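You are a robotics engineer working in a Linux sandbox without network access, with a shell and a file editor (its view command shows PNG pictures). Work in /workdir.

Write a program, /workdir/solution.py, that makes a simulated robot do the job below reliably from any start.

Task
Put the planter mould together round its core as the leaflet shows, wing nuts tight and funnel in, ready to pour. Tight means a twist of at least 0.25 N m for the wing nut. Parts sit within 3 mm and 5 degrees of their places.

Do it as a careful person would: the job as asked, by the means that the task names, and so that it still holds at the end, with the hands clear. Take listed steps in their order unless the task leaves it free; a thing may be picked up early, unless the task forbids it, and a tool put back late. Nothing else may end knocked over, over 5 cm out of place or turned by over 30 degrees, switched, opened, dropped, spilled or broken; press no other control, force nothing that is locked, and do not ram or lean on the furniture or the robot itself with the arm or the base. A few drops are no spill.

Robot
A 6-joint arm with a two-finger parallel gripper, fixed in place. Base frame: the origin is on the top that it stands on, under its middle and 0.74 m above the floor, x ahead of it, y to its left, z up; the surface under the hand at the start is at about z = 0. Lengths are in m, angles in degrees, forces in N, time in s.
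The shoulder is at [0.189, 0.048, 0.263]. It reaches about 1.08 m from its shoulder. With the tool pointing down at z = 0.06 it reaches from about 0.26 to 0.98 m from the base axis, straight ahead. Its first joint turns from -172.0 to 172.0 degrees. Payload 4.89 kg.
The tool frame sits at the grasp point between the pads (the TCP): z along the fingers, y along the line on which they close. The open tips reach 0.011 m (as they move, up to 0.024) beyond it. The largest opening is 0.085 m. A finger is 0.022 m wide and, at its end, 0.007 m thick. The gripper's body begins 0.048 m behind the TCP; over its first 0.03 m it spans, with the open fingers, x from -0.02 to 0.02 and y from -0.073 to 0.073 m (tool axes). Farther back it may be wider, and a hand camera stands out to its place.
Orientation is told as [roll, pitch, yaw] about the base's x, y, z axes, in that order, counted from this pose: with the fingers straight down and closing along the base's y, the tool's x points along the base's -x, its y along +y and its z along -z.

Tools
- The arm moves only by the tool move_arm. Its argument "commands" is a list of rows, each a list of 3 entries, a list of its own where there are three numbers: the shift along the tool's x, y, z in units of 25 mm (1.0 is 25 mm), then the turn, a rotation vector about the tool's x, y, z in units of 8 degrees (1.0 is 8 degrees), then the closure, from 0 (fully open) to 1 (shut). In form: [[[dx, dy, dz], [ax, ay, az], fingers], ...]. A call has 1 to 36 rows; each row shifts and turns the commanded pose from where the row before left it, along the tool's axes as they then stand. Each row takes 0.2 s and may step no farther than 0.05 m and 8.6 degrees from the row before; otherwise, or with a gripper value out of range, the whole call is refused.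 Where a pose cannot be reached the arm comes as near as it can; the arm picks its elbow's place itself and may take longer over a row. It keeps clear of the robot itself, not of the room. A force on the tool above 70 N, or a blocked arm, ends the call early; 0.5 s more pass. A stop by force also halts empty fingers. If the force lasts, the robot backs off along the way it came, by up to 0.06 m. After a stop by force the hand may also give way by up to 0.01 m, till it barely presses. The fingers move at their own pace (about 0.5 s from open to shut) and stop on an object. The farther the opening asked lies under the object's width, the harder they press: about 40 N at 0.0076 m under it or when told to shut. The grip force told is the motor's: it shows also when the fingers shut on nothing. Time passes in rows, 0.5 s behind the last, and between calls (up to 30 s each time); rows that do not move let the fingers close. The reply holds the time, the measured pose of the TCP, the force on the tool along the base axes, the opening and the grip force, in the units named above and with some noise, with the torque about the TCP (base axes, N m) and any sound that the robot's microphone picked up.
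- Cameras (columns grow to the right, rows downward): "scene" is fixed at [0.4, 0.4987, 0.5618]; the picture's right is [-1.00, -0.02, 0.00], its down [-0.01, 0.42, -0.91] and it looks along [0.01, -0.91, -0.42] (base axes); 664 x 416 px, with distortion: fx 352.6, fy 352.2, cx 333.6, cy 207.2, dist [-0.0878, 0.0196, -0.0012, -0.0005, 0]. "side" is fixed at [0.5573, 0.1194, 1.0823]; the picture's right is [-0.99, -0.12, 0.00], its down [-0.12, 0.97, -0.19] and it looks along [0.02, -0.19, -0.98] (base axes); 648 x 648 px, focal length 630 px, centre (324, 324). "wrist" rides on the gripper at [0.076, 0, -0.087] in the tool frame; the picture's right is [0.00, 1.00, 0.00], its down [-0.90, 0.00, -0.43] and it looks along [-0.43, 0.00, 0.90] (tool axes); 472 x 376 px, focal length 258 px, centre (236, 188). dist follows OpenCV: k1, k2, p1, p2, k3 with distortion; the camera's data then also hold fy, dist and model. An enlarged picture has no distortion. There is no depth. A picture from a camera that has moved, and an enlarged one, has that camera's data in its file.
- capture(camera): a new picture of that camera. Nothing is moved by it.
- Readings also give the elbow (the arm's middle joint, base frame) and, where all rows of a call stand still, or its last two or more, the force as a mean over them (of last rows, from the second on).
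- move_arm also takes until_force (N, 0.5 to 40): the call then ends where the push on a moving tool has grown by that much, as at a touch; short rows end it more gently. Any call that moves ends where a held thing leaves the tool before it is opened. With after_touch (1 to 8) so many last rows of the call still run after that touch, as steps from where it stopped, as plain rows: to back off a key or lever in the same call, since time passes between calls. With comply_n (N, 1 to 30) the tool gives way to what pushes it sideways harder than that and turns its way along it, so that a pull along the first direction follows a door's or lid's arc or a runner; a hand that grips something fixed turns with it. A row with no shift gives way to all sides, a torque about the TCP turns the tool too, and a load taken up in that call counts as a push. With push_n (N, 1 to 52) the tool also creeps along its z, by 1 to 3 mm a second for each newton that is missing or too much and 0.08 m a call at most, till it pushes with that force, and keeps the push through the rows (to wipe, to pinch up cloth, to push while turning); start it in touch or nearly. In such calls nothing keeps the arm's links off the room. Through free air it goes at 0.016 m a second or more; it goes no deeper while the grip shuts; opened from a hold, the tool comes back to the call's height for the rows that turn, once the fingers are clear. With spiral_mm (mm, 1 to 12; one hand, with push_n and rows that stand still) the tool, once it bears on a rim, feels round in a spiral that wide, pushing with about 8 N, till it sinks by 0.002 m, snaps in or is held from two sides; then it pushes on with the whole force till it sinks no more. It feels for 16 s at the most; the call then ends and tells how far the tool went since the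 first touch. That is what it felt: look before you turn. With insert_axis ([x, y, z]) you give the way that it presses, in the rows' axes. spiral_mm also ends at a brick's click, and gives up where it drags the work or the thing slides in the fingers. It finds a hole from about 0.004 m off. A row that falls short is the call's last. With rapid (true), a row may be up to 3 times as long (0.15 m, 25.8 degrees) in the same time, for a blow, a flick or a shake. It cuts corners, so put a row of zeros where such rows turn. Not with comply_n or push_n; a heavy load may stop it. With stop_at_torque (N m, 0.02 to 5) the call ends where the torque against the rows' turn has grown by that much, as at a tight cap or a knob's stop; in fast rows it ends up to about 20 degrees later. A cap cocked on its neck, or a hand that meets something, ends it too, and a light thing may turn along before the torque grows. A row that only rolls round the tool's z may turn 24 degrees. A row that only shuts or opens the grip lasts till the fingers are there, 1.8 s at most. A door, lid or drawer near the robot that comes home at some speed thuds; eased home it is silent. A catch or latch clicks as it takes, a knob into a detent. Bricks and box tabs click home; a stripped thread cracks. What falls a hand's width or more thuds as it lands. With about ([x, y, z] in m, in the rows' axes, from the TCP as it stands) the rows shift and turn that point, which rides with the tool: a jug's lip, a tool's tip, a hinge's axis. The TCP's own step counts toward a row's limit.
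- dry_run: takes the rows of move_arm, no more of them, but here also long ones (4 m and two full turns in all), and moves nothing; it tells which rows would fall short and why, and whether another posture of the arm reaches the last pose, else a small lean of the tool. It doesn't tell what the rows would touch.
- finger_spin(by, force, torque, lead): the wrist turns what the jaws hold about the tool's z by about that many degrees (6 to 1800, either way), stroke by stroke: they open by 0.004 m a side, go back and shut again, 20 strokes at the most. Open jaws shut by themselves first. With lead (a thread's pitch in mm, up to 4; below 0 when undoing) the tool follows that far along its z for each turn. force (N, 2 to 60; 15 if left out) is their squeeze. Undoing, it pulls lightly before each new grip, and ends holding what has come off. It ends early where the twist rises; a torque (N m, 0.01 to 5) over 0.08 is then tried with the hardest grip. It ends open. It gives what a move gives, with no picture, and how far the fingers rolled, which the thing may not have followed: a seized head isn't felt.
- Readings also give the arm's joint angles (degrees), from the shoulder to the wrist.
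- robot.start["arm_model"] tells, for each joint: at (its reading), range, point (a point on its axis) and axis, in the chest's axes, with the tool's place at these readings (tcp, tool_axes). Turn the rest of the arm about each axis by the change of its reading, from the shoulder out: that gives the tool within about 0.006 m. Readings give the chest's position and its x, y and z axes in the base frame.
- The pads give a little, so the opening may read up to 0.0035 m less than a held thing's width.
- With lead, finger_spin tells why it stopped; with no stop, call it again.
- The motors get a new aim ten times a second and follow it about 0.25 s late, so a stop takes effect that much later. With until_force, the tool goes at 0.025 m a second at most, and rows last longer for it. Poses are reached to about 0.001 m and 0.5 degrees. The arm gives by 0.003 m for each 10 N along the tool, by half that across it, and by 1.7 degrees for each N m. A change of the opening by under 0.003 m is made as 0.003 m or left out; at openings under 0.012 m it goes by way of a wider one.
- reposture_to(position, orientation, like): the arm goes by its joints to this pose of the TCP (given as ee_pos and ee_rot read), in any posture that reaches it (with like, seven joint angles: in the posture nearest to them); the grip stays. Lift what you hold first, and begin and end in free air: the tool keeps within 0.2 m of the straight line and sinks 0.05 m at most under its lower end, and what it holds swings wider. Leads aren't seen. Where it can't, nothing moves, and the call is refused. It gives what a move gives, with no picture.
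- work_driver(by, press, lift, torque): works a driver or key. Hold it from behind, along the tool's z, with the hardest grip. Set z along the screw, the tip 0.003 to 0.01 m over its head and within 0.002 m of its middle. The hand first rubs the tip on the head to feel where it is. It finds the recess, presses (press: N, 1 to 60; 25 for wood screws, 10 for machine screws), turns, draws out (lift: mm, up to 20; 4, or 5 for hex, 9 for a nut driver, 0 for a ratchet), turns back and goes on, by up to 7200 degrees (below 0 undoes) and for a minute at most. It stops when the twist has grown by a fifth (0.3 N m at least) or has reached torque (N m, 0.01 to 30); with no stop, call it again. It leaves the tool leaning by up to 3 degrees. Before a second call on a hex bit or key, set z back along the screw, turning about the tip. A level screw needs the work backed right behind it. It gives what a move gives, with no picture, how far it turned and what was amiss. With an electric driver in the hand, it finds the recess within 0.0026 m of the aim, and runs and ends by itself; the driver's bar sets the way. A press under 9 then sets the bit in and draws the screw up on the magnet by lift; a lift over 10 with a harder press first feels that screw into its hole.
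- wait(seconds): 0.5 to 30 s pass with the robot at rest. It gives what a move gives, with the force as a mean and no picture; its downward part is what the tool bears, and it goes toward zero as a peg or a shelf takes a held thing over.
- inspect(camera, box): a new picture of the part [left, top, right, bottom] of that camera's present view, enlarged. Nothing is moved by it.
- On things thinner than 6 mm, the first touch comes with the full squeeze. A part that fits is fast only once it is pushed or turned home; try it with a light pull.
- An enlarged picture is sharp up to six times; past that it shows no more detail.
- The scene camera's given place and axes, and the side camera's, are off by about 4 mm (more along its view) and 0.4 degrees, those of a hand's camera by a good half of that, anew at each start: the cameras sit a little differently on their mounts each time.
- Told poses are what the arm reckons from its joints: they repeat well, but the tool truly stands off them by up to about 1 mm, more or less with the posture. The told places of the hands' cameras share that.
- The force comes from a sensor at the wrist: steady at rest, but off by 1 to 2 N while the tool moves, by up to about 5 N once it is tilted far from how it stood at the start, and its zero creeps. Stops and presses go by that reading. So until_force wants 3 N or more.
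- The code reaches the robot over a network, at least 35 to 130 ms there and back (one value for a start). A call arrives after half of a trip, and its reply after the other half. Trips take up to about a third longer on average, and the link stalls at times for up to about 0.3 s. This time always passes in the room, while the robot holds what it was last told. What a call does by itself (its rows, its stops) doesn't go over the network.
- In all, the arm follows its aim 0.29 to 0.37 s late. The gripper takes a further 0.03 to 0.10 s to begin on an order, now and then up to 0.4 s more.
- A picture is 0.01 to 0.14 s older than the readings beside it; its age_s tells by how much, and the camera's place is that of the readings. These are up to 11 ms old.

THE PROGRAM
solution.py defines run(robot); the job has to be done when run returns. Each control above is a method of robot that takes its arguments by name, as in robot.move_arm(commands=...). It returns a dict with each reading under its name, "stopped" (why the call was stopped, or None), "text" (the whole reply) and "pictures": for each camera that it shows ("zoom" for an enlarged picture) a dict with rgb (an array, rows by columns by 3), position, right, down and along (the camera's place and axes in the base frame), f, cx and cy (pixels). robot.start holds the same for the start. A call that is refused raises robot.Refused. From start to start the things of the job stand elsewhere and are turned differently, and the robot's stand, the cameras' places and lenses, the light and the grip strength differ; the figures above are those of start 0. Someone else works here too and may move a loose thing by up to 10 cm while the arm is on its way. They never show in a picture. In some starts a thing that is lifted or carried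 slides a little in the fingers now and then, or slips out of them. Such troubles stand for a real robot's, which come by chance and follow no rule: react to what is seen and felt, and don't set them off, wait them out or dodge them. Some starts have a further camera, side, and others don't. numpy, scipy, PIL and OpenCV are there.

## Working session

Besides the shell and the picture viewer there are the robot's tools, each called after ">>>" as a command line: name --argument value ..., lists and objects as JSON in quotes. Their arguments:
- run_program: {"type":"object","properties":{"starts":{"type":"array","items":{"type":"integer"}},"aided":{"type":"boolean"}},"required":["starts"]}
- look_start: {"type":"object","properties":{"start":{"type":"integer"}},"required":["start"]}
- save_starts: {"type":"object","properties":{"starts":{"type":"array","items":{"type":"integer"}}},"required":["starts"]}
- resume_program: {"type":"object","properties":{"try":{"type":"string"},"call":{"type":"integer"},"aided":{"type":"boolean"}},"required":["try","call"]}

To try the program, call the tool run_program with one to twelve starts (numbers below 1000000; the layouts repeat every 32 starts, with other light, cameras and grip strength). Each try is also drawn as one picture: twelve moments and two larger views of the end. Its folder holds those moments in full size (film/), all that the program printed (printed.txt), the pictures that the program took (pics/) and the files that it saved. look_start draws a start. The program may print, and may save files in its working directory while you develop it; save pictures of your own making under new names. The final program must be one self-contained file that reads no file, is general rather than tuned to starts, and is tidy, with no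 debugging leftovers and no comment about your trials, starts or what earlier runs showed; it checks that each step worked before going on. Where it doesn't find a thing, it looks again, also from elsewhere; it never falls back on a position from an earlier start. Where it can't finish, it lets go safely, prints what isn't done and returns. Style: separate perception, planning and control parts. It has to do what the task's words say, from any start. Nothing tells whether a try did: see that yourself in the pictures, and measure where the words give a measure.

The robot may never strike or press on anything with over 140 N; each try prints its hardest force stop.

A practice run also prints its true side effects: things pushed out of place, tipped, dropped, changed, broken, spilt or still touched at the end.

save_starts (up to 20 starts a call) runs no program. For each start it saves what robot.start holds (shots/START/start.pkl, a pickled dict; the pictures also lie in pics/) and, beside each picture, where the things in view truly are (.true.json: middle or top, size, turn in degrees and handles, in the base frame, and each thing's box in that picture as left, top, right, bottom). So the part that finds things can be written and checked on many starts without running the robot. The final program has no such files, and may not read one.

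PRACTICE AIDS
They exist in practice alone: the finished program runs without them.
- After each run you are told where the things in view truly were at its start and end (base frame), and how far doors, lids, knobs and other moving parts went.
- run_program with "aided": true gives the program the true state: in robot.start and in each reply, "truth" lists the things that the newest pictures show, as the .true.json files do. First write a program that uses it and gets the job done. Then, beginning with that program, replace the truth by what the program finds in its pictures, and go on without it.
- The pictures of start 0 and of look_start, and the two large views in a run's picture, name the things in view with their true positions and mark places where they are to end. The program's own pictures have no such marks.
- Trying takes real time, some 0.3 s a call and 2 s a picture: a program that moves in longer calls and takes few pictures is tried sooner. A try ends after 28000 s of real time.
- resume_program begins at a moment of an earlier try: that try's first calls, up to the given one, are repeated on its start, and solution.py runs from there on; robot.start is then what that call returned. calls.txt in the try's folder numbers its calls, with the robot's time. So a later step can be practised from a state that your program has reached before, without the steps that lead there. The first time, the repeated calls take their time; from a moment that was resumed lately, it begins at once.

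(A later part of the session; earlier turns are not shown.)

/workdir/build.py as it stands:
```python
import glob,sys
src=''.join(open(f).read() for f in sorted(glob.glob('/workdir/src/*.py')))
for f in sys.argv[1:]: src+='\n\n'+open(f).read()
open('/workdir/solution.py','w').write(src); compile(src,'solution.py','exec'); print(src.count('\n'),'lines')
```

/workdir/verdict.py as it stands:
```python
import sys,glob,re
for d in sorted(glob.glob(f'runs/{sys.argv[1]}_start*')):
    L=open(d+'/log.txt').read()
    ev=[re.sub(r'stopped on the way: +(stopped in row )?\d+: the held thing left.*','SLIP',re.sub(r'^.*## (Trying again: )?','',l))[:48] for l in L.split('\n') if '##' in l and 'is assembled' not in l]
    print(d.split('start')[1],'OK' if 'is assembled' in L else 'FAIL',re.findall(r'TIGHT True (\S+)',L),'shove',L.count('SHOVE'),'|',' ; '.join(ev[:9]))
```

>>> resume_program --try "059_start2064" --call 1

```text
start 2064: the program ran to its end; ended at 93 s after 46 calls; force stops 0; side effects: none; picture: runs/065_start2064/film.png
truly, at the start (base frame, m): clamping plate middle [0.29, 0.592, 0.067], turned -102.0 degrees; foot piece middle [0.069, 0.358, 0.017], turned -92.0 degrees; core middle [0.301, 0.39, 0.03], turned 80.0 degrees; side piece middle [-0.028, 0.885, 0.033], turned -101.0 degrees; side piece middle [0.039, 0.697, 0.033], turned 18.0 degrees; side piece middle [0.076, 0.79, 0.033], turned -5.0 degrees; side piece middle [0.063, 0.888, 0.033], turned -143.0 degrees; collar middle [-0.023, 0.224, 0.017], turned 13.0 degrees; clamp bar middle [0.092, 0.543, 0.007], turned -108.0 degrees; sprue funnel middle [0.19, 0.36, 0.024], turned 50.0 degrees; wing nut middle [0.214, 0.939, 0.008], turned 57.0 degrees; wing nut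 middle [0.404, 0.869, 0.008], turned 47.0 degrees
truly, at the end (base frame, m): clamping plate middle [0.29, 0.592, 0.067], turned -102.0 degrees; foot piece middle [0.069, 0.358, 0.017], turned -92.0 degrees; core middle [0.301, 0.39, 0.03], turned 80.0 degrees; side piece middle [-0.028, 0.885, 0.033], turned -101.0 degrees; side piece middle [0.039, 0.697, 0.033], turned 18.0 degrees; side piece middle [0.076, 0.79, 0.033], turned -5.0 degrees; side piece middle [0.063, 0.888, 0.033], turned -143.0 degrees; collar middle [-0.023, 0.224, 0.017], turned 13.0 degrees; clamp bar middle [0.092, 0.543, 0.007], turned -108.0 degrees; sprue funnel middle [0.19, 0.36, 0.024], turned 50.0 degrees; wing nut middle [0.214, 0.939, 0.008], turned 57.0 degrees; wing nut middle [0.404, 0.869, 0.008], turned 47.0 degrees
90.  50.] reach 192 stopped in row 1: the arm was blocked; 
10 [-9. -4. 74. 70. 90.  1.] reach 435  
2 [-3. -5. 75. 70. 91.  0.] reach 429  
end [-3. -5. 75. 70. 91.  0.]
14 [-61. -21.  46.  25.  90.  -1.] reach 115  
1 [-60. -24.  45.  21.  91.  -1.] reach 71  
1 [-100.  -35.   35.    1.   90.  -40.] reach -147 stopped in row 1: the arm was blocked; 
-- again
2 [-63. -33.  44.  12.  90.  -3.] reach -53  
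1 [-16. -20.  54.  34.  92.  44.] reach 182 stopped in row 1: the arm was blocked; 
10 [-14.  -4.  74.  70.  91.   1.] reach 436  
2 [-3. -5. 75. 69. 92.  0.] reach 431  
14 [-60. -20.  45.  24.  92.   1.] reach 118  
1 [-60. -23.  45.  21.  92.   0.] reach 74  
1 [-69. -30.  40.  10.  92.  -9.] reach -49 the arm fell short 
-- again
1 [-115.  -39.   40.    2.   92.  -55.] reach -161 stopped in row 1: the arm was blocked; 
1 [-125.  -37.   51.   15.   92.  -65.] reach -63  
5 [-62. -33.  45.  12.  92.  -1.] reach -53  
1 [-13. -19.  54.  34.  95.  47.] reach 181 stopped in row 1: the arm was blocked; 
10 [-12.  -4.  74.  70.  95.   1.] reach 438  
2 [-3. -5. 75. 69. 95.  0.] reach 431  
14 [-60. -20.  45.  24.  95.  -0.] reach 118  
1 [-60. -24.  45.  20.  95.  -0.] reach 73  
1 [-69. -30.  40.   9.  95. -10.] reach -49  
-- again
1 [-116.  -40.   41.    4.   96.  -57.] reach -160 stopped in row 1: the arm was blocked; 
1 [-121.  -37.   52.   18.   96.  -61.] reach -51  
4 [-61. -33.  45.  14.  97.  -1.] reach -51  
1 [ -9. -18.  53.  33. 102.  51.] reach 196 stopped in row 1: the arm was blocked; 
10 [ -8.  -4.  74.  68. 102.   1.] reach 435  
1 [ -3.  -5.  75.  68. 101.  -0.] reach 430  
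14 [-62. -20.  45.  23. 101.  -2.] reach 116  
1 [-62. -24.  46.  20. 101.  -2.] reach 69  
1 [-72. -30.  40.   8. 101. -13.] reach -50  
-- again
1 [-117.  -41.   44.    9.  104.  -58.] reach -159 stopped in row 1: the arm was blocked; 
1 [-128.  -40.   55.   24.  104.  -69.] reach -67  
4 [-60. -33.  45.  21. 104.   1.] reach -50  
1 [-10. -18.  51.  35. 115.  49.] reach 188 stopped in row 1: the arm was blocked; 
10 [ -8.  -4.  74.  73. 116.   1.] reach 440  
2 [ -3.  -5.  75.  71. 114.   0.] reach 431  
16 [-60. -20.  45.  26. 115.   0.] reach 120  
1 [-60. -24.  45.  23. 115.  -1.] reach 73  
1 [-68. -30.  40.  11. 115. -10.] reach -45  
-- again
1 [-84. -34.  45.  14. 115. -30.] reach -56 the arm fell short 
1 [-70. -21.  49.  18. 115. -16.] reach 132 the arm fell short 
12 [-60.  -5.  75.  60. 114.  -0.] reach 429  
13 [ -3.  -5.  75.  60. 115.   0.] reach 430
```

```bash
cd /workdir && cut -c1-110 runs/065_start2064/printed.txt | head -30; grep -c "" runs/065_start2064/printed.txt;  grep -n "hand did\|stopped on\|again" runs/065_start2064/printed.txt
```

```text
joints [-110.  -90.   46.  -44.   90. -110.]
25 [-60. -33.  45.  12.  90.  -0.] reach -53  
1 [-10. -19.  55.  35.  90.  50.] reach 192 stopped in row 1: the arm was blocked; 
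10 [-9. -4. 74. 70. 90.  1.] reach 435  
2 [-3. -5. 75. 70. 91.  0.] reach 429  
end [-3. -5. 75. 70. 91.  0.]
14 [-61. -21.  46.  25.  90.  -1.] reach 115  
1 [-60. -24.  45.  21.  91.  -1.] reach 71  
1 [-100.  -35.   35.    1.   90.  -40.] reach -147 stopped in row 1: the arm was blocked; 
-- again
2 [-63. -33.  44.  12.  90.  -3.] reach -53  
1 [-16. -20.  54.  34.  92.  44.] reach 182 stopped in row 1: the arm was blocked; 
10 [-14.  -4.  74.  70.  91.   1.] reach 436  
2 [-3. -5. 75. 69. 92.  0.] reach 431  
14 [-60. -20.  45.  24.  92.   1.] reach 118  
1 [-60. -23.  45.  21.  92.   0.] reach 74  
1 [-69. -30.  40.  10.  92.  -9.] reach -49 the arm fell short 
-- again
1 [-115.  -39.   40.    2.   92.  -55.] reach -161 stopped in row 1: the arm was blocked; 
1 [-125.  -37.   51.   15.   92.  -65.] reach -63  
5 [-62. -33.  45.  12.  92.  -1.] reach -53  
1 [-13. -19.  54.  34.  95.  47.] reach 181 stopped in row 1: the arm was blocked; 
10 [-12.  -4.  74.  70.  95.   1.] reach 438  
2 [-3. -5. 75. 69. 95.  0.] reach 431  
14 [-60. -20.  45.  24.  95.  -0.] reach 118  
1 [-60. -24.  45.  20.  95.  -0.] reach 73  
1 [-69. -30.  40.   9.  95. -10.] reach -49  
-- again
1 [-116.  -40.   41.    4.   96.  -57.] reach -160 stopped in row 1: the arm was blocked; 
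1 [-121.  -37.   52.   18.   96.  -61.] reach -51  
52
10:-- again
18:-- again
28:-- again
38:-- again
48:-- again
```

```bash
cd /workdir; python3 build.py dev/logger.py && cp -r src snap/src_066
```

```text
2651 lines
```

>>> run_program --starts '[1200,2064,1424,2000,1172,3012,3026,3034,3088,1232,1221,1236]'

```text
start 1200: the program ran to its end; ended at 982 s after 560 calls; force stops 0; side effects: none; picture: runs/066_start1200/film.png
truly, at the start (base frame, m): clamping plate middle [0.29, 0.592, 0.067], turned -102.0 degrees; foot piece middle [0.069, 0.358, 0.017], turned -92.0 degrees; core middle [0.301, 0.39, 0.03], turned 80.0 degrees; side piece middle [-0.028, 0.885, 0.033], turned -101.0 degrees; side piece middle [0.039, 0.697, 0.033], turned 18.0 degrees; side piece middle [0.076, 0.79, 0.033], turned -5.0 degrees; side piece middle [0.063, 0.888, 0.033], turned -143.0 degrees; collar middle [-0.023, 0.224, 0.017], turned 13.0 degrees; clamp bar middle [0.092, 0.543, 0.007], turned -108.0 degrees; sprue funnel middle [0.19, 0.36, 0.024], turned 50.0 degrees; wing nut middle [0.214, 0.939, 0.008], turned 57.0 degrees; wing nut middle [0.404, 0.869, 0.008], turned 47.0 degrees
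truly, at the end (base frame, m): clamping plate middle [0.291, 0.592, 0.067], turned -102.0 degrees; foot piece middle [0.291, 0.592, 0.034], turned -102.0 degrees; core middle [0.291, 0.592, 0.069], turned 96.0 degrees; side piece middle [0.318, 0.609, 0.058], turned -13.0 degrees; side piece middle [0.274, 0.619, 0.058], turned 78.0 degrees; side piece middle [0.264, 0.575, 0.058], turned 168.0 degrees; side piece middle [0.309, 0.564, 0.058], turned -102.0 degrees; collar middle [0.29, 0.592, 0.09], turned -30.0 degrees; clamp bar middle [0.291, 0.592, 0.115], turned -102.0 degrees; sprue funnel middle [0.291, 0.592, 0.132], turned 82.0 degrees; wing nut middle [0.307, 0.67, 0.133], turned 43.0 degrees; wing nut middle [0.274, 0.514, 0.133], turned -148.0 degrees
Trying again: the side piece slipped out of the fingers.
A wing nut is down and tight at 0.55 N m.
Trying again: stopped on the way: stopped in row 4: the held thing left the tool; the commanded pose is now the measured one.
Trying again: the wing nut is not on its stud.
A wing nut is down and tight at 0.63 N m.
The mould is assembled, the wing nuts are tight and the funnel is in.

start 2064: the program ran to its end; ended at 952 s after 607 calls; force stops 0; side effects: none; picture: runs/066_start2064/film.png
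truly, at the start (base frame, m): clamping plate middle [0.29, 0.592, 0.067], turned -102.0 degrees; foot piece middle [0.069, 0.358, 0.017], turned -92.0 degrees; core middle [0.301, 0.39, 0.03], turned 80.0 degrees; side piece middle [-0.028, 0.885, 0.033], turned -101.0 degrees; side piece middle [0.039, 0.697, 0.033], turned 18.0 degrees; side piece middle [0.076, 0.79, 0.033], turned -5.0 degrees; side piece middle [0.063, 0.888, 0.033], turned -143.0 degrees; collar middle [-0.023, 0.224, 0.017], turned 13.0 degrees; clamp bar middle [0.092, 0.543, 0.007], turned -108.0 degrees; sprue funnel middle [0.19, 0.36, 0.024], turned 50.0 degrees; wing nut middle [0.214, 0.939, 0.008], turned 57.0 degrees; wing nut middle [0.404, 0.869, 0.008], turned 47.0 degrees
truly, at the end (base frame, m): clamping plate middle [0.29, 0.592, 0.067], turned -102.0 degrees; foot piece middle [0.291, 0.592, 0.034], turned -102.0 degrees; core middle [0.29, 0.592, 0.069], turned 95.0 degrees; side piece middle [0.318, 0.61, 0.058], turned -12.0 degrees; side piece middle [0.273, 0.62, 0.058], turned 77.0 degrees; side piece middle [0.263, 0.575, 0.058], turned 168.0 degrees; side piece middle [0.308, 0.564, 0.058], turned -102.0 degrees; collar middle [0.291, 0.592, 0.09], turned -88.0 degrees; clamp bar middle [0.291, 0.592, 0.115], turned -102.0 degrees; sprue funnel middle [0.291, 0.593, 0.132], turned 83.0 degrees; wing nut middle [0.307, 0.67, 0.133], turned 177.0 degrees; wing nut middle [0.273, 0.514, 0.133], turned -147.0 degrees
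Trying again: the foot piece is not where it was seen.
A wing nut is down and tight at 0.46 N m.
Trying again: the fingers did not close on the wing nut as planned.
Trying again: no free way.
Setting it down here: no free way.
Trying again: the wing nut slipped out of the fingers.
A wing nut is down and tight at 0.54 N m.
The mould is assembled, the wing nuts are tight and the funnel is in.

start 1424: the program ran to its end; ended at 888 s after 546 calls; force stops 0; side effects: none; picture: runs/066_start1424/film.png
truly, at the start (base frame, m): clamping plate middle [0.294, 0.592, 0.067], turned -102.0 degrees; foot piece middle [0.072, 0.358, 0.017], turned -92.0 degrees; core middle [0.304, 0.39, 0.03], turned 80.0 degrees; side piece middle [-0.024, 0.885, 0.033], turned -101.0 degrees; side piece middle [0.042, 0.697, 0.033], turned 18.0 degrees; side piece middle [0.079, 0.79, 0.033], turned -5.0 degrees; side piece middle [0.066, 0.888, 0.033], turned -143.0 degrees; collar middle [-0.02, 0.225, 0.017], turned 13.0 degrees; clamp bar middle [0.095, 0.543, 0.007], turned -108.0 degrees; sprue funnel middle [0.193, 0.36, 0.024], turned 50.0 degrees; wing nut middle [0.218, 0.939, 0.008], turned 57.0 degrees; wing nut middle [0.407, 0.869, 0.008], turned 47.0 degrees; leaflet middle [-0.133, 0.526, 0.133], turned 88.0 degrees
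truly, at the end (base frame, m): clamping plate middle [0.293, 0.592, 0.067], turned -102.0 degrees; foot piece middle [0.292, 0.592, 0.034], turned -103.0 degrees; core middle [0.292, 0.591, 0.069], turned 95.0 degrees; side piece middle [0.319, 0.609, 0.058], turned -12.0 degrees; side piece middle [0.264, 0.574, 0.058], turned 168.0 degrees; side piece middle [0.275, 0.619, 0.058], turned 78.0 degrees; side piece middle [0.309, 0.564, 0.058], turned -103.0 degrees; collar middle [0.291, 0.592, 0.09], turned -29.0 degrees; clamp bar middle [0.292, 0.591, 0.115], turned -102.0 degrees; sprue funnel middle [0.292, 0.592, 0.132], turned 82.0 degrees; wing nut middle [0.31, 0.67, 0.133], turned -167.0 degrees; wing nut middle [0.276, 0.514, 0.133], turned -148.0 degrees
Trying again: the fingers did not close on the side piece as planned.
A wing nut is down and tight at 0.52 N m.
Trying again: the wing nut slipped out of the fingers.
A wing nut is down and tight at 0.59 N m.
The mould is assembled, the wing nuts are tight and the funnel is in.

start 2000: the program ran to its end; ended at 882 s after 530 calls; force stops 0; side effects: none; picture: runs/066_start2000/film.png
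truly, at the start (base frame, m): clamping plate middle [0.294, 0.592, 0.067], turned -102.0 degrees; foot piece middle [0.072, 0.358, 0.017], turned -92.0 degrees; core middle [0.304, 0.389, 0.03], turned 80.0 degrees; side piece middle [-0.024, 0.885, 0.033], turned -101.0 degrees; side piece middle [0.042, 0.697, 0.033], turned 18.0 degrees; side piece middle [0.079, 0.79, 0.033], turned -5.0 degrees; side piece middle [0.066, 0.888, 0.033], turned -143.0 degrees; collar middle [-0.02, 0.224, 0.017], turned 13.0 degrees; clamp bar middle [0.095, 0.543, 0.007], turned -108.0 degrees; sprue funnel middle [0.193, 0.36, 0.024], turned 50.0 degrees; wing nut middle [0.218, 0.938, 0.008], turned 57.0 degrees; wing nut middle [0.407, 0.869, 0.008], turned 47.0 degrees; leaflet middle [-0.133, 0.525, 0.133], turned 88.0 degrees
truly, at the end (base frame, m): clamping plate middle [0.293, 0.591, 0.067], turned -102.0 degrees; foot piece middle [0.293, 0.591, 0.034], turned -103.0 degrees; core middle [0.292, 0.591, 0.069], turned 91.0 degrees; side piece middle [0.32, 0.609, 0.058], turned -12.0 degrees; side piece middle [0.275, 0.619, 0.058], turned 78.0 degrees; side piece middle [0.264, 0.574, 0.058], turned 167.0 degrees; side piece middle [0.309, 0.563, 0.058], turned -103.0 degrees; collar middle [0.292, 0.592, 0.09], turned -30.0 degrees; clamp bar middle [0.293, 0.591, 0.115], turned -102.0 degrees; sprue funnel middle [0.293, 0.591, 0.132], turned 52.0 degrees; wing nut middle [0.311, 0.669, 0.133], turned -138.0 degrees; wing nut middle [0.276, 0.513, 0.133], turned -152.0 degrees; leaflet middle [-0.133, 0.525, 0.133], turned 88.0 degrees
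Trying again: stopped on the way: the arm fell short.
Trying again: stopped on the way: the arm fell short.
Trying again: the foot piece is not where it was seen.
A wing nut is down and tight at 0.57 N m.
A wing nut is down and tight at 0.58 N m.
The mould is assembled, the wing nuts are tight and the funnel is in.

start 1172: the program ran to its end; ended at 842 s after 501 calls; force stops 0; side effects: none; picture: runs/066_start1172/film.png
truly, at the start (base frame, m): clamping plate middle [0.555, -0.286, 0.066], turned 69.0 degrees; foot piece middle [0.351, -0.025, 0.017], turned -42.0 degrees; core middle [0.285, 0.118, 0.03], turned 143.0 degrees; side piece middle [0.77, -0.208, 0.033], turned 94.0 degrees; side piece middle [0.752, -0.33, 0.033], turned 6.0 degrees; side piece middle [0.831, -0.269, 0.033], turned 79.0 degrees; side piece middle [0.764, -0.504, 0.033], turned 84.0 degrees; collar middle [0.493, 0.045, 0.017], turned -30.0 degrees; clamp bar middle [0.632, -0.085, 0.007], turned -48.0 degrees; sprue funnel middle [0.374, -0.179, 0.024], turned 12.0 degrees; wing nut middle [0.719, -0.427, 0.008], turned -179.0 degrees; wing nut middle [0.824, -0.431, 0.008], turned 140.0 degrees; funnel rest middle [0.371, 0.138, 0.012], turned -45.0 degrees; leaflet middle [0.787, 0.01, 0.133], turned -48.0 degrees
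truly, at the end (base frame, m): clamping plate middle [0.555, -0.286, 0.066], turned 69.0 degrees; foot piece middle [0.555, -0.285, 0.034], turned -21.0 degrees; core middle [0.555, -0.285, 0.069], turned 138.0 degrees; side piece middle [0.525, -0.299, 0.058], turned 159.0 degrees; side piece middle [0.541, -0.256, 0.058], turned 69.0 degrees; side piece middle [0.569, -0.315, 0.058], turned -111.0 degrees; side piece middle [0.585, -0.272, 0.058], turned -21.0 degrees; collar middle [0.555, -0.286, 0.09], turned -66.0 degrees; clamp bar middle [0.556, -0.286, 0.115], turned -111.0 degrees; sprue funnel middle [0.556, -0.285, 0.132], turned 37.0 degrees; wing nut middle [0.527, -0.361, 0.133], turned 110.0 degrees; wing nut middle [0.583, -0.211, 0.133], turned -174.0 degrees
Trying again: the wing nut lies otherwise than planned for.
A wing nut is down and tight at 0.66 N m.
A wing nut is down and tight at 0.67 N m.
The mould is assembled, the wing nuts are tight and the funnel is in.

start 3012: the program ran to its end; ended at 910 s after 581 calls; force stops 0; side effects: none; picture: runs/066_start3012/film.png
truly, at the start (base frame, m): clamping plate middle [0.173, -0.533, 0.066], turned -12.0 degrees; foot piece middle [0.168, -0.322, 0.017], turned -91.0 degrees; core middle [0.168, -0.21, 0.03], turned 82.0 degrees; side piece middle [0.077, -0.864, 0.033], turned -103.0 degrees; side piece middle [0.246, -0.801, 0.033], turned 126.0 degrees; side piece middle [0.358, -0.702, 0.033], turned 45.0 degrees; side piece middle [0.431, -0.86, 0.033], turned 136.0 degrees; collar middle [0.352, -0.35, 0.017], turned -126.0 degrees; clamp bar middle [0.407, -0.553, 0.007], turned -88.0 degrees; sprue funnel middle [0.527, -0.199, 0.024], turned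 -30.0 degrees; wing nut middle [0.428, -0.777, 0.008], turned -51.0 degrees; wing nut middle [0.026, -0.698, 0.008], turned 129.0 degrees
truly, at the end (base frame, m): clamping plate middle [0.173, -0.532, 0.066], turned -11.0 degrees; foot piece middle [0.173, -0.531, 0.034], turned -101.0 degrees; core middle [0.173, -0.531, 0.069], turned 99.0 degrees; side piece middle [0.2, -0.513, 0.058], turned -10.0 degrees; side piece middle [0.19, -0.558, 0.058], turned -102.0 degrees; side piece middle [0.145, -0.549, 0.058], turned 168.0 degrees; side piece middle [0.155, -0.504, 0.058], turned 79.0 degrees; collar middle [0.173, -0.532, 0.09], turned 178.0 degrees; clamp bar middle [0.173, -0.531, 0.115], turned 169.0 degrees; sprue funnel middle [0.172, -0.532, 0.132], turned -86.0 degrees; wing nut middle [0.095, -0.516, 0.133], turned 140.0 degrees; wing nut middle [0.252, -0.548, 0.133], turned 137.0 degrees
Trying again: the foot piece slipped out of the fingers.
Trying again: the fingers did not close on the foot piece as planned.
A wing nut is down and tight at 0.63 N m.
Trying again: stopped on the way: stopped in row 2: the held thing left the tool; the commanded pose is now the measured one.
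A wing nut is down and tight at 0.63 N m.
The mould is assembled, the wing nuts are tight and the funnel is in.

start 3026: the program ran to its end; ended at 1042 s after 603 calls; force stops 0; side effects: none; picture: runs/066_start3026/film.png
truly, at the start (base frame, m): clamping plate middle [0.191, -0.434, 0.066], turned 133.0 degrees; foot piece middle [0.186, -0.194, 0.017], turned -84.0 degrees; core middle [0.339, -0.017, 0.03], turned -37.0 degrees; side piece middle [0.496, -0.735, 0.033], turned -91.0 degrees; side piece middle [0.273, -0.684, 0.033], turned -73.0 degrees; side piece middle [0.335, -0.767, 0.033], turned -63.0 degrees; side piece middle [0.193, -0.621, 0.033], turned 151.0 degrees; collar middle [0.388, -0.215, 0.017], turned -96.0 degrees; clamp bar middle [0.357, -0.485, 0.007], turned 88.0 degrees; sprue funnel middle [0.471, -0.064, 0.024], turned 145.0 degrees; wing nut middle [0.178, -0.685, 0.008], turned 19.0 degrees; wing nut middle [0.419, -0.609, 0.008], turned -86.0 degrees
truly, at the end (base frame, m): clamping plate middle [0.191, -0.434, 0.066], turned 133.0 degrees; foot piece middle [0.19, -0.434, 0.034], turned -47.0 degrees; core middle [0.19, -0.435, 0.069], turned -79.0 degrees; side piece middle [0.191, -0.402, 0.058], turned 43.0 degrees; side piece middle [0.188, -0.467, 0.058], turned -137.0 degrees; side piece middle [0.223, -0.436, 0.058], turned -47.0 degrees; side piece middle [0.157, -0.433, 0.058], turned 133.0 degrees; collar middle [0.19, -0.435, 0.09], turned 175.0 degrees; clamp bar middle [0.191, -0.435, 0.115], turned 133.0 degrees; sprue funnel middle [0.191, -0.435, 0.132], turned 98.0 degrees; wing nut middle [0.136, -0.375, 0.133], turned -68.0 degrees; wing nut middle [0.245,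 -0.493, 0.133], turned 145.0 degrees; leaflet middle [0.578, -0.428, 0.133], turned -90.0 degrees
Trying again: stopped on the way: stopped in row 6: the held thing left the tool; the commanded pose is now the measured one.
Trying again: the wing nut slipped out of the fingers.
Trying again: the wing nut is not on its stud.
A wing nut is down and tight at 0.59 N m.
A wing nut is down and tight at 0.60 N m.
The mould is assembled, the wing nuts are tight and the funnel is in.

start 3034: the program ran to its end; ended at 890 s after 517 calls; force stops 0; side effects: none; picture: runs/066_start3034/film.png
truly, at the start (base frame, m): clamping plate middle [0.178, -0.528, 0.066], turned 15.0 degrees; foot piece middle [0.061, -0.321, 0.017], turned -112.0 degrees; core middle [0.204, -0.2, 0.03], turned -26.0 degrees; side piece middle [0.245, -0.777, 0.033], turned -74.0 degrees; side piece middle [0.409, -0.8, 0.033], turned 104.0 degrees; side piece middle [-0.002, -0.8, 0.033], turned -82.0 degrees; side piece middle [0.161, -0.716, 0.033], turned -160.0 degrees; collar middle [0.223, -0.325, 0.017], turned -113.0 degrees; clamp bar middle [0.365, -0.524, 0.007], turned -100.0 degrees; sprue funnel middle [0.436, -0.25, 0.024], turned 13.0 degrees; wing nut middle [0.383, -0.881, 0.008], turned 96.0 degrees; wing nut middle [0.156, -0.929, 0.008], turned -21.0 degrees
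truly, at the end (base frame, m): clamping plate middle [0.178, -0.527, 0.066], turned 15.0 degrees; foot piece middle [0.178, -0.528, 0.034], turned -75.0 degrees; core middle [0.179, -0.528, 0.069], turned 33.0 degrees; side piece middle [0.206, -0.545, 0.058], turned -75.0 degrees; side piece middle [0.15, -0.51, 0.058], turned 105.0 degrees; side piece middle [0.195, -0.499, 0.058], turned 14.0 degrees; side piece middle [0.16, -0.556, 0.058], turned -166.0 degrees; collar middle [0.178, -0.528, 0.09], turned -143.0 degrees; clamp bar middle [0.178, -0.527, 0.115], turned -165.0 degrees; sprue funnel middle [0.436, -0.25, 0.024], turned 13.0 degrees; wing nut middle [0.255, -0.507, 0.133], turned 151.0 degrees; wing nut middle [0.398, -1.156, 0.008], turned 50.0 degrees
Trying again: the fingers did not close on the collar as planned.
Trying again: stopped on the way: stopped in row 9: the held thing left the tool; the commanded pose is now the measured one.
Trying again: the wing nut slipped out of the fingers.
Trying again: the wing nut slipped out of the fingers.
A wing nut is down and tight at 0.53 N m.
Trying again: there is no way to take the wing nut.
Trying again: there is no way to take the wing nut.
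Trying again: there is no way to take the wing nut.
Trying again: there is no way to take the wing nut.
Trying again: there is no way to take the wing nut.
Trying again: there is no way to take the wing nut.
Trying again: there is no way to take the wing nut.
Trying again: there is no way to take the wing nut.
Trying again: there is no way to take the wing nut.
Trying again: there is no way to take the wing nut.
Trying again: there is no way to take the wing nut.
Trying again: there is no way to take the wing nut.
Trying again: there is no way to take the wing nut.
Trying again: there is no way to take the wing nut.
Trying again: there is no way to take the wing nut.
Trying again: there is no way to take the wing nut.
Trying again: there is no way to take the wing nut.
Trying again: there is no way to take the wing nut.
Trying again: there is no way to take the wing nut.
Trying again: there is no way to take the wing nut.
Trying again: there is no way to take the wing nut.
Trying again: there is no way to take the wing nut.
Trying again: there is no way to take the wing nut.
Trying again: there is no way to take the wing nut.
Trying again: there is no way to take the wing nut.
Trying again: there is no way to take the wing nut.
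Trying again: there is no way to take the wing nut.
Trying again: there is no way to take the wing nut.
Trying again: there is no way to take the wing nut.
Stopped: too many attempts failed. Not in place: wing nut, funnel.

start 3088: the program ran to its end; ended at 888 s after 560 calls; force stops 0; side effects: none; picture: runs/066_start3088/film.png
truly, at the start (base frame, m): clamping plate middle [0.294, 0.592, 0.067], turned -102.0 degrees; foot piece middle [0.072, 0.358, 0.017], turned -92.0 degrees; core middle [0.304, 0.389, 0.03], turned 80.0 degrees; side piece middle [-0.024, 0.885, 0.033], turned -101.0 degrees; side piece middle [0.042, 0.697, 0.033], turned 18.0 degrees; side piece middle [0.079, 0.79, 0.033], turned -5.0 degrees; side piece middle [0.066, 0.888, 0.033], turned -143.0 degrees; collar middle [-0.02, 0.224, 0.017], turned 13.0 degrees; clamp bar middle [0.095, 0.543, 0.007], turned -108.0 degrees; sprue funnel middle [0.193, 0.36, 0.024], turned 50.0 degrees; wing nut middle [0.218, 0.938, 0.008], turned 57.0 degrees; wing nut middle [0.407, 0.869, 0.008], turned 47.0 degrees; leaflet middle [-0.133, 0.525, 0.133], turned 88.0 degrees; plaster planter middle [-0.15, 0.97, 0.026], turned 90.0 degrees
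truly, at the end (base frame, m): clamping plate middle [0.294, 0.591, 0.067], turned -103.0 degrees; foot piece middle [0.294, 0.591, 0.034], turned -103.0 degrees; core middle [0.294, 0.591, 0.069], turned 57.0 degrees; side piece middle [0.322, 0.608, 0.058], turned -13.0 degrees; side piece middle [0.277, 0.619, 0.058], turned 78.0 degrees; side piece middle [0.266, 0.574, 0.058], turned 167.0 degrees; side piece middle [0.312, 0.563, 0.058], turned -103.0 degrees; collar middle [0.295, 0.591, 0.09], turned -30.0 degrees; clamp bar middle [0.294, 0.591, 0.115], turned -103.0 degrees; sprue funnel middle [0.293, 0.591, 0.132], turned 81.0 degrees; wing nut middle [0.311, 0.67, 0.133], turned -138.0 degrees; wing nut middle [0.276, 0.513, 0.133], turned -150.0 degrees
Trying again: the core slipped out of the fingers.
Trying again: the side piece lies otherwise than planned for.
A wing nut is down and tight at 0.58 N m.
A wing nut is down and tight at 0.54 N m.
The mould is assembled, the wing nuts are tight and the funnel is in.

start 1232: the program ran to its end; ended at 1008 s after 620 calls; force stops 0; side effects: none; picture: runs/066_start1232/film.png
truly, at the start (base frame, m): clamping plate middle [0.29, 0.592, 0.067], turned -102.0 degrees; foot piece middle [0.069, 0.358, 0.017], turned -92.0 degrees; core middle [0.301, 0.39, 0.03], turned 80.0 degrees; side piece middle [-0.028, 0.885, 0.033], turned -101.0 degrees; side piece middle [0.039, 0.697, 0.033], turned 18.0 degrees; side piece middle [0.076, 0.79, 0.033], turned -5.0 degrees; side piece middle [0.063, 0.888, 0.033], turned -143.0 degrees; collar middle [-0.023, 0.224, 0.017], turned 13.0 degrees; clamp bar middle [0.092, 0.543, 0.007], turned -108.0 degrees; sprue funnel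 middle [0.19, 0.36, 0.024], turned 50.0 degrees; wing nut middle [0.214, 0.939, 0.008], turned 57.0 degrees; wing nut middle [0.404, 0.869, 0.008], turned 47.0 degrees
truly, at the end (base frame, m): clamping plate middle [0.29, 0.592, 0.067], turned -103.0 degrees; foot piece middle [0.29, 0.592, 0.034], turned -103.0 degrees; core middle [0.29, 0.592, 0.069], turned 92.0 degrees; side piece middle [0.317, 0.609, 0.058], turned -13.0 degrees; side piece middle [0.273, 0.619, 0.058], turned 77.0 degrees; side piece middle [0.262, 0.575, 0.058], turned 167.0 degrees; side piece middle [0.307, 0.564, 0.058], turned -103.0 degrees; collar middle [0.29, 0.592, 0.09], turned -30.0 degrees; clamp bar middle [0.29, 0.592, 0.115], turned -103.0 degrees; sprue funnel middle [0.29, 0.592, 0.132], turned 48.0 degrees; wing nut middle [0.307, 0.67, 0.133], turned 74.0 degrees; wing nut middle [0.273, 0.514, 0.133], turned -150.0 degrees; leaflet middle [-0.137, 0.525, 0.133], turned 88.0 degrees
Trying again: stopped on the way: stopped in row 7: the held thing left the tool; the commanded pose is now the measured one.
Trying again: stopped on the way: stopped in row 17: the held thing left the tool; the commanded pose is now the measured one.
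A wing nut is down and tight at 0.55 N m.
Trying again: the fingers did not close on the wing nut as planned.
Trying again: no free way.
Setting it down here: no free way.
A wing nut is down and tight at 0.48 N m.
The mould is assembled, the wing nuts are tight and the funnel is in.

start 1221: the program ran to its end; ended at 802 s after 496 calls; force stops 0; side effects: none; picture: runs/066_start1221/film.png
truly, at the start (base frame, m): clamping plate middle [0.265, -0.504, 0.066], turned -92.0 degrees; foot piece middle [0.183, -0.264, 0.017], turned -85.0 degrees; core middle [0.25, -0.043, 0.03], turned -71.0 degrees; side piece middle [0.295, -0.706, 0.033], turned 121.0 degrees; side piece middle [0.209, -0.824, 0.033], turned -109.0 degrees; side piece middle [0.126, -0.609, 0.033], turned 152.0 degrees; side piece middle [0.135, -0.769, 0.033], turned 94.0 degrees; collar middle [0.36, -0.287, 0.017], turned 131.0 degrees; clamp bar middle [0.385, -0.5, 0.007], turned -90.0 degrees; sprue funnel middle [0.441, -0.071, 0.024], turned -17.0 degrees; wing nut middle [0.121, -0.387, 0.008], turned -167.0 degrees; wing nut middle [0.418, -0.637, 0.008], turned -118.0 degrees
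truly, at the end (base frame, m): clamping plate middle [0.265, -0.505, 0.066], turned -92.0 degrees; foot piece middle [0.265, -0.505, 0.034], turned -2.0 degrees; core middle [0.265, -0.505, 0.069], turned -120.0 degrees; side piece middle [0.241, -0.528, 0.058], turned 178.0 degrees; side piece middle [0.289, -0.483, 0.058], turned -2.0 degrees; side piece middle [0.243, -0.481, 0.058], turned 88.0 degrees; side piece middle [0.287, -0.529, 0.058], turned -92.0 degrees; collar middle [0.265, -0.505, 0.09], turned 115.0 degrees; clamp bar middle [0.266, -0.505, 0.115], turned -92.0 degrees; sprue funnel middle [0.266, -0.505, 0.132], turned -64.0 degrees; wing nut middle [0.263, -0.585, 0.133], turned 99.0 degrees; wing nut middle [0.268, -0.425, 0.133], turned 70.0 degrees; leaflet middle [0.58, -0.467, 0.133], turned -92.0 degrees
A wing nut is down and tight at 0.62 N m.
A wing nut is down and tight at 0.53 N m.
The mould is assembled, the wing nuts are tight and the funnel is in.

start 1236: the program ran to its end; ended at 837 s after 509 calls; force stops 0; side effects: none; picture: runs/066_start1236/film.png
truly, at the start (base frame, m): clamping plate middle [0.555, -0.286, 0.066], turned 69.0 degrees; foot piece middle [0.351, -0.025, 0.017], turned -42.0 degrees; core middle [0.285, 0.118, 0.03], turned 143.0 degrees; side piece middle [0.77, -0.208, 0.033], turned 94.0 degrees; side piece middle [0.752, -0.33, 0.033], turned 6.0 degrees; side piece middle [0.831, -0.269, 0.033], turned 79.0 degrees; side piece middle [0.764, -0.504, 0.033], turned 84.0 degrees; collar middle [0.493, 0.044, 0.017], turned -30.0 degrees; clamp bar middle [0.632, -0.085, 0.007], turned -48.0 degrees; sprue funnel middle [0.374, -0.179, 0.024], turned 12.0 degrees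; wing nut middle [0.719, -0.427, 0.008], turned -179.0 degrees; wing nut middle [0.823, -0.431, 0.008], turned 140.0 degrees; leaflet middle [0.787, 0.01, 0.133], turned -48.0 degrees; funnel rest middle [0.371, 0.138, 0.012], turned -45.0 degrees
truly, at the end (base frame, m): clamping plate middle [0.555, -0.286, 0.066], turned 69.0 degrees; foot piece middle [0.556, -0.286, 0.034], turned -21.0 degrees; core middle [0.555, -0.286, 0.069], turned 138.0 degrees; side piece middle [0.526, -0.299, 0.058], turned 159.0 degrees; side piece middle [0.542, -0.256, 0.058], turned 70.0 degrees; side piece middle [0.57, -0.315, 0.058], turned -110.0 degrees; side piece middle [0.586, -0.272, 0.058], turned -20.0 degrees; collar middle [0.557, -0.287, 0.09], turned -65.0 degrees; clamp bar middle [0.556, -0.286, 0.115], turned -111.0 degrees; sprue funnel middle [0.556, -0.286, 0.132], turned 36.0 degrees; wing nut middle [0.527, -0.361, 0.133], turned 98.0 degrees; wing nut middle [0.584, -0.211, 0.133], turned -176.0 degrees
Trying again: the fingers did not close on the wing nut as planned.
Trying again: the wing nut lies otherwise than planned for.
A wing nut is down and tight at 0.53 N m.
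A wing nut is down and tight at 0.57 N m.
The mould is assembled, the wing nuts are tight and the funnel is in.
```

```bash
cd /workdir; python3 verdict.py 066; grep -n "no free way" -B14 -A8 runs/066_start2064/log.txt | cut -c1-190 | head -60; grep -n "NO ROUTE" runs/066_start*/log.txt
```

```text
1172 OK ['0.66', '0.67'] shove 0 | the wing nut lies otherwise than planned for. ; A wing nut is down and tight at 0.66 N m. ; A wing nut is down and tight at 0.67 N m.
1200 OK ['0.55', '0.63'] shove 0 | the side piece slipped out of the fingers. ; A wing nut is down and tight at 0.55 N m. ; SLIP ; the wing nut is not on its stud. ; A wing nut is down and tight at 0.63 N m.
1221 OK ['0.62', '0.53'] shove 0 | A wing nut is down and tight at 0.62 N m. ; A wing nut is down and tight at 0.53 N m.
1232 OK ['0.55', '0.48'] shove 0 | SLIP ; SLIP ; A wing nut is down and tight at 0.55 N m. ; the fingers did not close on the wing nut as pla ; no free way. ; Setting it down here: no free way. ; A wing nut is down and tight at 0.48 N m.
1236 OK ['0.53', '0.57'] shove 0 | the fingers did not close on the wing nut as pla ; the wing nut lies otherwise than planned for. ; A wing nut is down and tight at 0.53 N m. ; A wing nut is down and tight at 0.57 N m.
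1424 OK ['0.52', '0.59'] shove 0 | the fingers did not close on the side piece as p ; A wing nut is down and tight at 0.52 N m. ; the wing nut slipped out of the fingers. ; A wing nut is down and tight at 0.59 N m.
2000 OK ['0.57', '0.58'] shove 0 | stopped on the way: the arm fell short. ; stopped on the way: the arm fell short. ; the foot piece is not where it was seen. ; A wing nut is down and tight at 0.57 N m. ; A wing nut is down and tight at 0.58 N m.
2064 OK ['0.46', '0.54'] shove 1 | the foot piece is not where it was seen. ; A wing nut is down and tight at 0.46 N m. ; the fingers did not close on the wing nut as pla ; no free way. ; Setting it down here: no free way. ; the wing nut slipped out of the fingers. ; A wing nut is down and tight at 0.54 N m.
3012 OK ['0.63', '0.63'] shove 0 | the foot piece slipped out of the fingers. ; the fingers did not close on the foot piece as p ; A wing nut is down and tight at 0.63 N m. ; SLIP ; A wing nut is down and tight at 0.63 N m.
3026 OK ['0.59', '0.60'] shove 2 | SLIP ; the wing nut slipped out of the fingers. ; the wing nut is not on its stud. ; A wing nut is down and tight at 0.59 N m. ; A wing nut is down and tight at 0.60 N m.
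3034 FAIL ['0.53'] shove 0 | the fingers did not close on the collar as plann ; SLIP ; the wing nut slipped out of the fingers. ; the wing nut slipped out of the fingers. ; A wing nut is down and tight at 0.53 N m. ; there is no way to take the wing nut. ; there is no way to take the wing nut. ; there is no way to take the wing nut. ; there is no way to take the wing nut.
3088 OK ['0.58', '0.54'] shove 0 | the core slipped out of the fingers. ; the side piece lies otherwise than planned for. ; A wing nut is down and tight at 0.58 N m. ; A wing nut is down and tight at 0.54 N m.
366- 420   652   67  see [213. 938.   6.] 0.28 True tilt 20
367- 424   652   68   rec o120 0.75 wing@215,940,8 y60 r2 like 0.90
368- 424   652   68  observed o121 eye [266. 851. 270.]  foreign 304 | funn@188,359,22 y0 r0, core@-137,966,17 y159 r1, wing@215,940,8 y60 r2
369- 424   652   68  plan width 42 slant 69 tilt 28>69 final effort 38
370- 427   664   69   fit o122 pick wing 0.89  [ 0.4  1.1 -1.  -2.  -0.4 -0.6]
371- 428   666   69    mv 8 {'until_force': 8} z43.2 off [-0.5  0.4 -0.4  0.4  0.  -0. ] F [-0.5  1.6 -0.8] Tz 0.12 w56.3 q6 96 
372- 429   668   69    mv 5 {'until_force': 8} z25.8 off [-1.5  0.2 -0.4 -0.  -0.  -0. ] F [-0.9  1.1 -0.8] Tz 0.09 w56.3 q6 97 
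373- 430   670   69    mv 5 {'until_force': 4} z21.8 off [-0.9  0.6  0.2  0.2 -0.  -0. ] F [-0.4  1.5 -0.4] Tz 0.12 w56.3 q6 97 STOP stopped in row 5: the force on the tool changed by as muc
374- 431   671   69    mv 1  z24.0 off [-1.   0.1  0.5  0.1  0.  -0.1] F [-0.9  1.3 -0.8] Tz 0.09 w56.3 q6 97 
375- 432   672   69    mv 1  z22.7 off [-1.  -0.3 -0.5  0.1  0.1 -0.1] F [-1.1  1.2 -0.7] Tz 0.08 w56.3 q6 97 
376- 433   673   69    mv 1  z23.7 off [-1.1 -0.7 -0.4 -0.   0.1 -0.2] F [-1.1  1.2 -1.7] Tz 0.10 w56.3 q6 97 
377- 434   674   69    mv 1  z23.9 off [-0.9 -0.4 -0.2  0.1 -0.2 -0. ] F [-1.3  1.2 -0.7] Tz 0.09 w41.9 q6 97 
378- 435   676   69    mv 1  z23.9 off [-0.8 -0.3 -0.2  0.2 -0.2 -0.1] F [-0.3  1.3 -1.4] Tz 0.09 w41.9 q6 97 
379- 436   677   69  NO ROUTE [222. 939.  49.] [324. 666. 156.] None
380: 436   677   69 ## Trying again: no free way.
381- 436   677   69  NO ROUTE [222. 939.  49.] [222. 939.  64.] None
382: 436   677   69 ## Setting it down here: no free way.
383- 437   680   69    mv 7 {'until_force': 5} z24.0 off [-1.4 -0.  -0.   0.2 -0.2 -0.1] F [-0.5  1.  -0.3] Tz 0.09 w41.9 q6 97 STOP stopped in row 7: the force on the tool changed by as muc
384- 438   681   69    mv 1  z23.9 off [-1.4 -0.  -0.1  0.2 -0.2 -0.1] F [-0.8  1.  -0.8] Tz 0.09 w56.3 q6 97 
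385- 439   683   69 == ADVANCE wing nut rss 234
386- 440   686   69  see [215. 941.   7.] 0.33 True tilt 20
387- 442   686   70   rec o123 0.68 wing@215,941,8 y59 r2 like 0.80
388- 442   686   70  observed o124 eye [186. 908. 337.]  foreign 282 | funn@188,359,22 y0 r0, core@-137,966,17 y159 r1, wing@215,941,8 y59 r2
389- 443   689   70  see [215. 941.   8.] 0.28 True tilt 28
390- 447   689   71   rec o125 0.76 wing@214,941,8 y59 r2 like 0.86
runs/066_start1232/log.txt:427: 476   759   98  NO ROUTE [218. 931.  50.] [325. 667. 156.] None
runs/066_start1232/log.txt:429: 476   759   98  NO ROUTE [218. 931.  50.] [218. 931.  65.] None
runs/066_start2064/log.txt:379: 436   677   69  NO ROUTE [222. 939.  49.] [324. 666. 156.] None
runs/066_start2064/log.txt:381: 436   677   69  NO ROUTE [222. 939.  49.] [222. 939.  64.] None
```

```bash
cd /workdir && awk '/ADVANCE wing nut/{f=1} f' runs/066_start3034/log.txt | grep -v "stop_at_torque\|mv 3 " | cut -c1-200 | awk '/there is no way/{n++} n<1' | grep -n "plan\|##\|lowered\|fit\|rec o\|SHOVE\|STRAY\|STOP\|w4[0-9]\.\| w[0-9]\." | head -90
```

```text
3: 270   384   63   rec o094 0.75 wing@156,-929,7 y-22 r1 like 0.93
4: 271   384   63   rec o095 0.26 core@552,-983,17 y71 r1 like 0.90
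6: 271   384   66  plan width 42 slant 100 tilt 4>4 stage wing@-60,-700,8 y-120 r1 effort 860
7: 273   390   66   fit o097 pick wing 0.77/0.77  [ 0.4 -0.1 -0.8 -0.5 -1.2 -0.1]
10: 276   397   66    mv 7 {'until_force': 4} z19.6 off [-0.3 -0.   0.2  0.   0.1  0.2] F [0.  0.9 1.6] Tz 0.01 w56.7 q6 -160 STOP stopped in row 7: the force on the tool changed by as much a
14: 280   401   66    mv 1  z22.4 off [-0.4 -0.4  0.9 -0.  -0.1  0.2] F [ 0.2 -0.4  3.7] Tz 0.00 w42.0 q6 -160 
15: 281   402   66    mv 1  z22.4 off [-0.4 -0.4  0.9 -0.  -0.1  0.2] F [ 0.2 -0.6  3.6] Tz 0.00 w42.0 q6 -160 
16: 284   408   66    mv 19  z197.2 off [-0.3  0.1  0.4  0.  -0.3 -0.1] F [-0.2  0.1  0.1] Tz 0.00 w0.0 q6 -130 STOP stopped in row 9: the held thing left the tool; the commande heard: thud, thud
17: 284   408   66 ## Trying again: stopped on the way: stopped in row 9: the held thing left the tool; the commanded pose is now the measured one.
20: 287   410   68   rec o098 0.58 wing@392,-1155,8 y50 r3 like 0.69
25: 292   414   69   rec o100 0.72 wing@383,-881,7 y96 r1 like 0.91
27: 292   414   71  plan width 42 slant 116 tilt 20>20 stage wing@-60,-700,8 y120 r1 effort 749
28: 295   428   72   fit o102 pick wing 0.81/0.75  [ 0.2  0.4 -0.4  1.1  0.3 -0.3]
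31: 298   435   72    mv 6 {'until_force': 4} z21.4 off [-0.2  1.  -0.2  0.3 -0.2 -0.3] F [1.  0.1 2.9] Tz 0.02 w56.5 q6 92 STOP stopped in row 6: the force on the tool changed by as much a
33: 300   437   72    mv 1  z23.8 off [-0.5  1.2 -0.1  0.3 -0.2 -0.1] F [0.2 0.6 1.4] Tz -0.03 w42.0 q6 92 
34: 301   439   72    mv 1  z23.9 off [-0.5  1.2  0.   0.3 -0.2 -0.1] F [0.  0.5 1.4] Tz -0.02 w42.0 q6 92 
35: 306   447   73   fit o103 held wing 0.76/0.74  [-1.5 -0.1 -2.1 -0.8  2.7 -0.4]
36: 308   450   73    mv 1  z36.7 off [ 0.5 -1.  -0.5  0.2 -0.3 -0.3] F [0.9 0.2 1.1] Tz 0.03 w42.0 q6 32 
37: 309   450   73    mv 1  z37.2 off [ 0.2 -0.1 -0.4  0.1 -0.4 -0.3] F [ 0.5 -0.4  0.6] Tz 0.06 w42.0 q6 31 
38: 310   453   73    mv 7 {'until_force': 5} z25.3 off [-0.2 -0.3 -0.1  0.2 -0.4 -0.3] F [ 0.6 -0.1  3. ] Tz 0.04 w42.0 q6 31 STOP stopped in row 7: the force on the tool changed by as much a
42: 315   458   74   rec o104 0.79 wing@-61,-699,8 y120 r2 like 0.92
44: 315   458   75  plan width 42 slant 74 tilt 22>74 final effort 167
45: 317   463   75   fit o106 pick wing 0.76/0.74  [-1.4 -0.4 -1.2  0.9  1.4  0.8]
48: 320   468   75    mv 5 {'until_force': 4} z22.8 off [-0.  -1.  -0.1 -0.1 -0.4 -0.3] F [-0.6  1.5  1.8] Tz 0.07 w56.1 q6 42 STOP stopped in row 5: the force on the tool changed by as much a
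50: 322   471   75    mv 1  z25.1 off [ 0.1 -0.7  0.3  0.  -0.4 -0.3] F [-0.9  1.2 -0.3] Tz 0.09 w41.6 q6 42 
51: 323   472   75    mv 1  z26.1 off [ 0.4 -0.7  1.3  0.1 -0.3 -0.4] F [-0.7  2.   3.4] Tz 0.09 w41.2 q6 43 
52: 324   473   75    mv 4  z36.4 off [-0.7 -1.1  0.   0.1 -0.2 -0.3] F [-0.8  1.4  3.6] Tz 0.07 w17.6 q6 42 STOP stopped in row 3: the held thing left the tool; the commande
53: 324   473   75 ## Trying again: the wing nut slipped out of the fingers.
55: 326   477   75    mv 10 {'until_force': 5} z35.6 off [-0.6 -0.3 -0.2  0.  -0.   0. ] F [-0.5  1.6 -0.6] Tz 0.09 w17.6 q6 42 STOP stopped in row 9: the force on the tool changed by as much a
59: 331   485   76   rec o107 0.78 wing@-54,-709,8 y120 r2 like 0.92
62: 334   488   77   rec o109 0.73 wing@-54,-710,7 y120 r2 like 0.90
64: 334   488   78  plan width 42 slant 70 tilt 28>70 final effort 394
65: 336   494   78   fit o111 pick wing 0.86  [ 0.6  0.  -0.9  1.  -2.  -0.1]
68: 339   500   78    mv 6 {'until_force': 4} z22.3 off [-1.1 -0.6 -0.2 -0.1  0.1  0.1] F [-0.9  2.1  0.9] Tz 0.12 w56.5 q6 -136 STOP stopped in row 6: the force on the tool changed by as much a
70: 341   503   78    mv 1  z24.6 off [-1.1 -0.3  0.  -0.1  0.1  0. ] F [-0.4  1.3 -0.2] Tz 0.07 w41.6 q6 -136 
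71: 342   504   78    mv 1  z24.6 off [-1.1 -0.2  0.  -0.1  0.1  0.1] F [-0.2  1.6  0. ] Tz 0.08 w41.6 q6 -136 
72: 347   520   79   fit o112 held wing 0.82/0.82  [ 0.7  0.5 -0.3  0.1 -0.1 -0.2]
73: 348   520   79   fit o113 locate_mould plat 0.75/0.72  [ 0.2 -1.   0.1  0.   0.   0.3]
74: 349   521   79    mv 1  z157.4 off [ 0.6 -0.3  0.1 -0.  -0.2  0. ] F [-2.6  0.  -1.7] Tz -0.18 w41.6 q6 167 
75: 350   522   79    mv 1  z156.1 off [ 1.4 -0.8 -0.5  0.1 -0.1 -0.1] F [-2.8 -0.3 -1.6] Tz -0.22 w41.6 q6 168 
76: 351   523   79    mv 1  z157.3 off [ 1.2 -0.7  0.   0.2  0.1 -0.3] F [-2.2 -0.2 -1.8] Tz -0.16 w41.6 q6 168 
77: 352   525   79    mv 6 {'until_force': 8} z145.1 off [ 0.9 -0.5 -0.3 -0.3  0.1  0.1] F [-2.  -1.  -1.2] Tz -0.24 w17.6 q6 167 STOP stopped in row 6: the held thing left the tool; the commande
78: 352   525   79 ## Trying again: the wing nut slipped out of the fingers.
82: 357   536   79   fit o114 locate_mould plat 0.83/0.77  [-0.5  1.2 -0.3  0.   0.  -0.2]
139: 446   682   80   fit o116 locate_mould plat 0.82/0.85  [-0.2  0.2  0.   0.   0.   0. ]
141: 447   682   81 ## A wing nut is down and tight at 0.53 N m.
146: 452   688   82   rec o118 0.73 wing@397,-1155,8 y50 r3 like 0.85
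148: 452   688   83  plan NONE 0
151: 455   700   83  plan NONE 0
```

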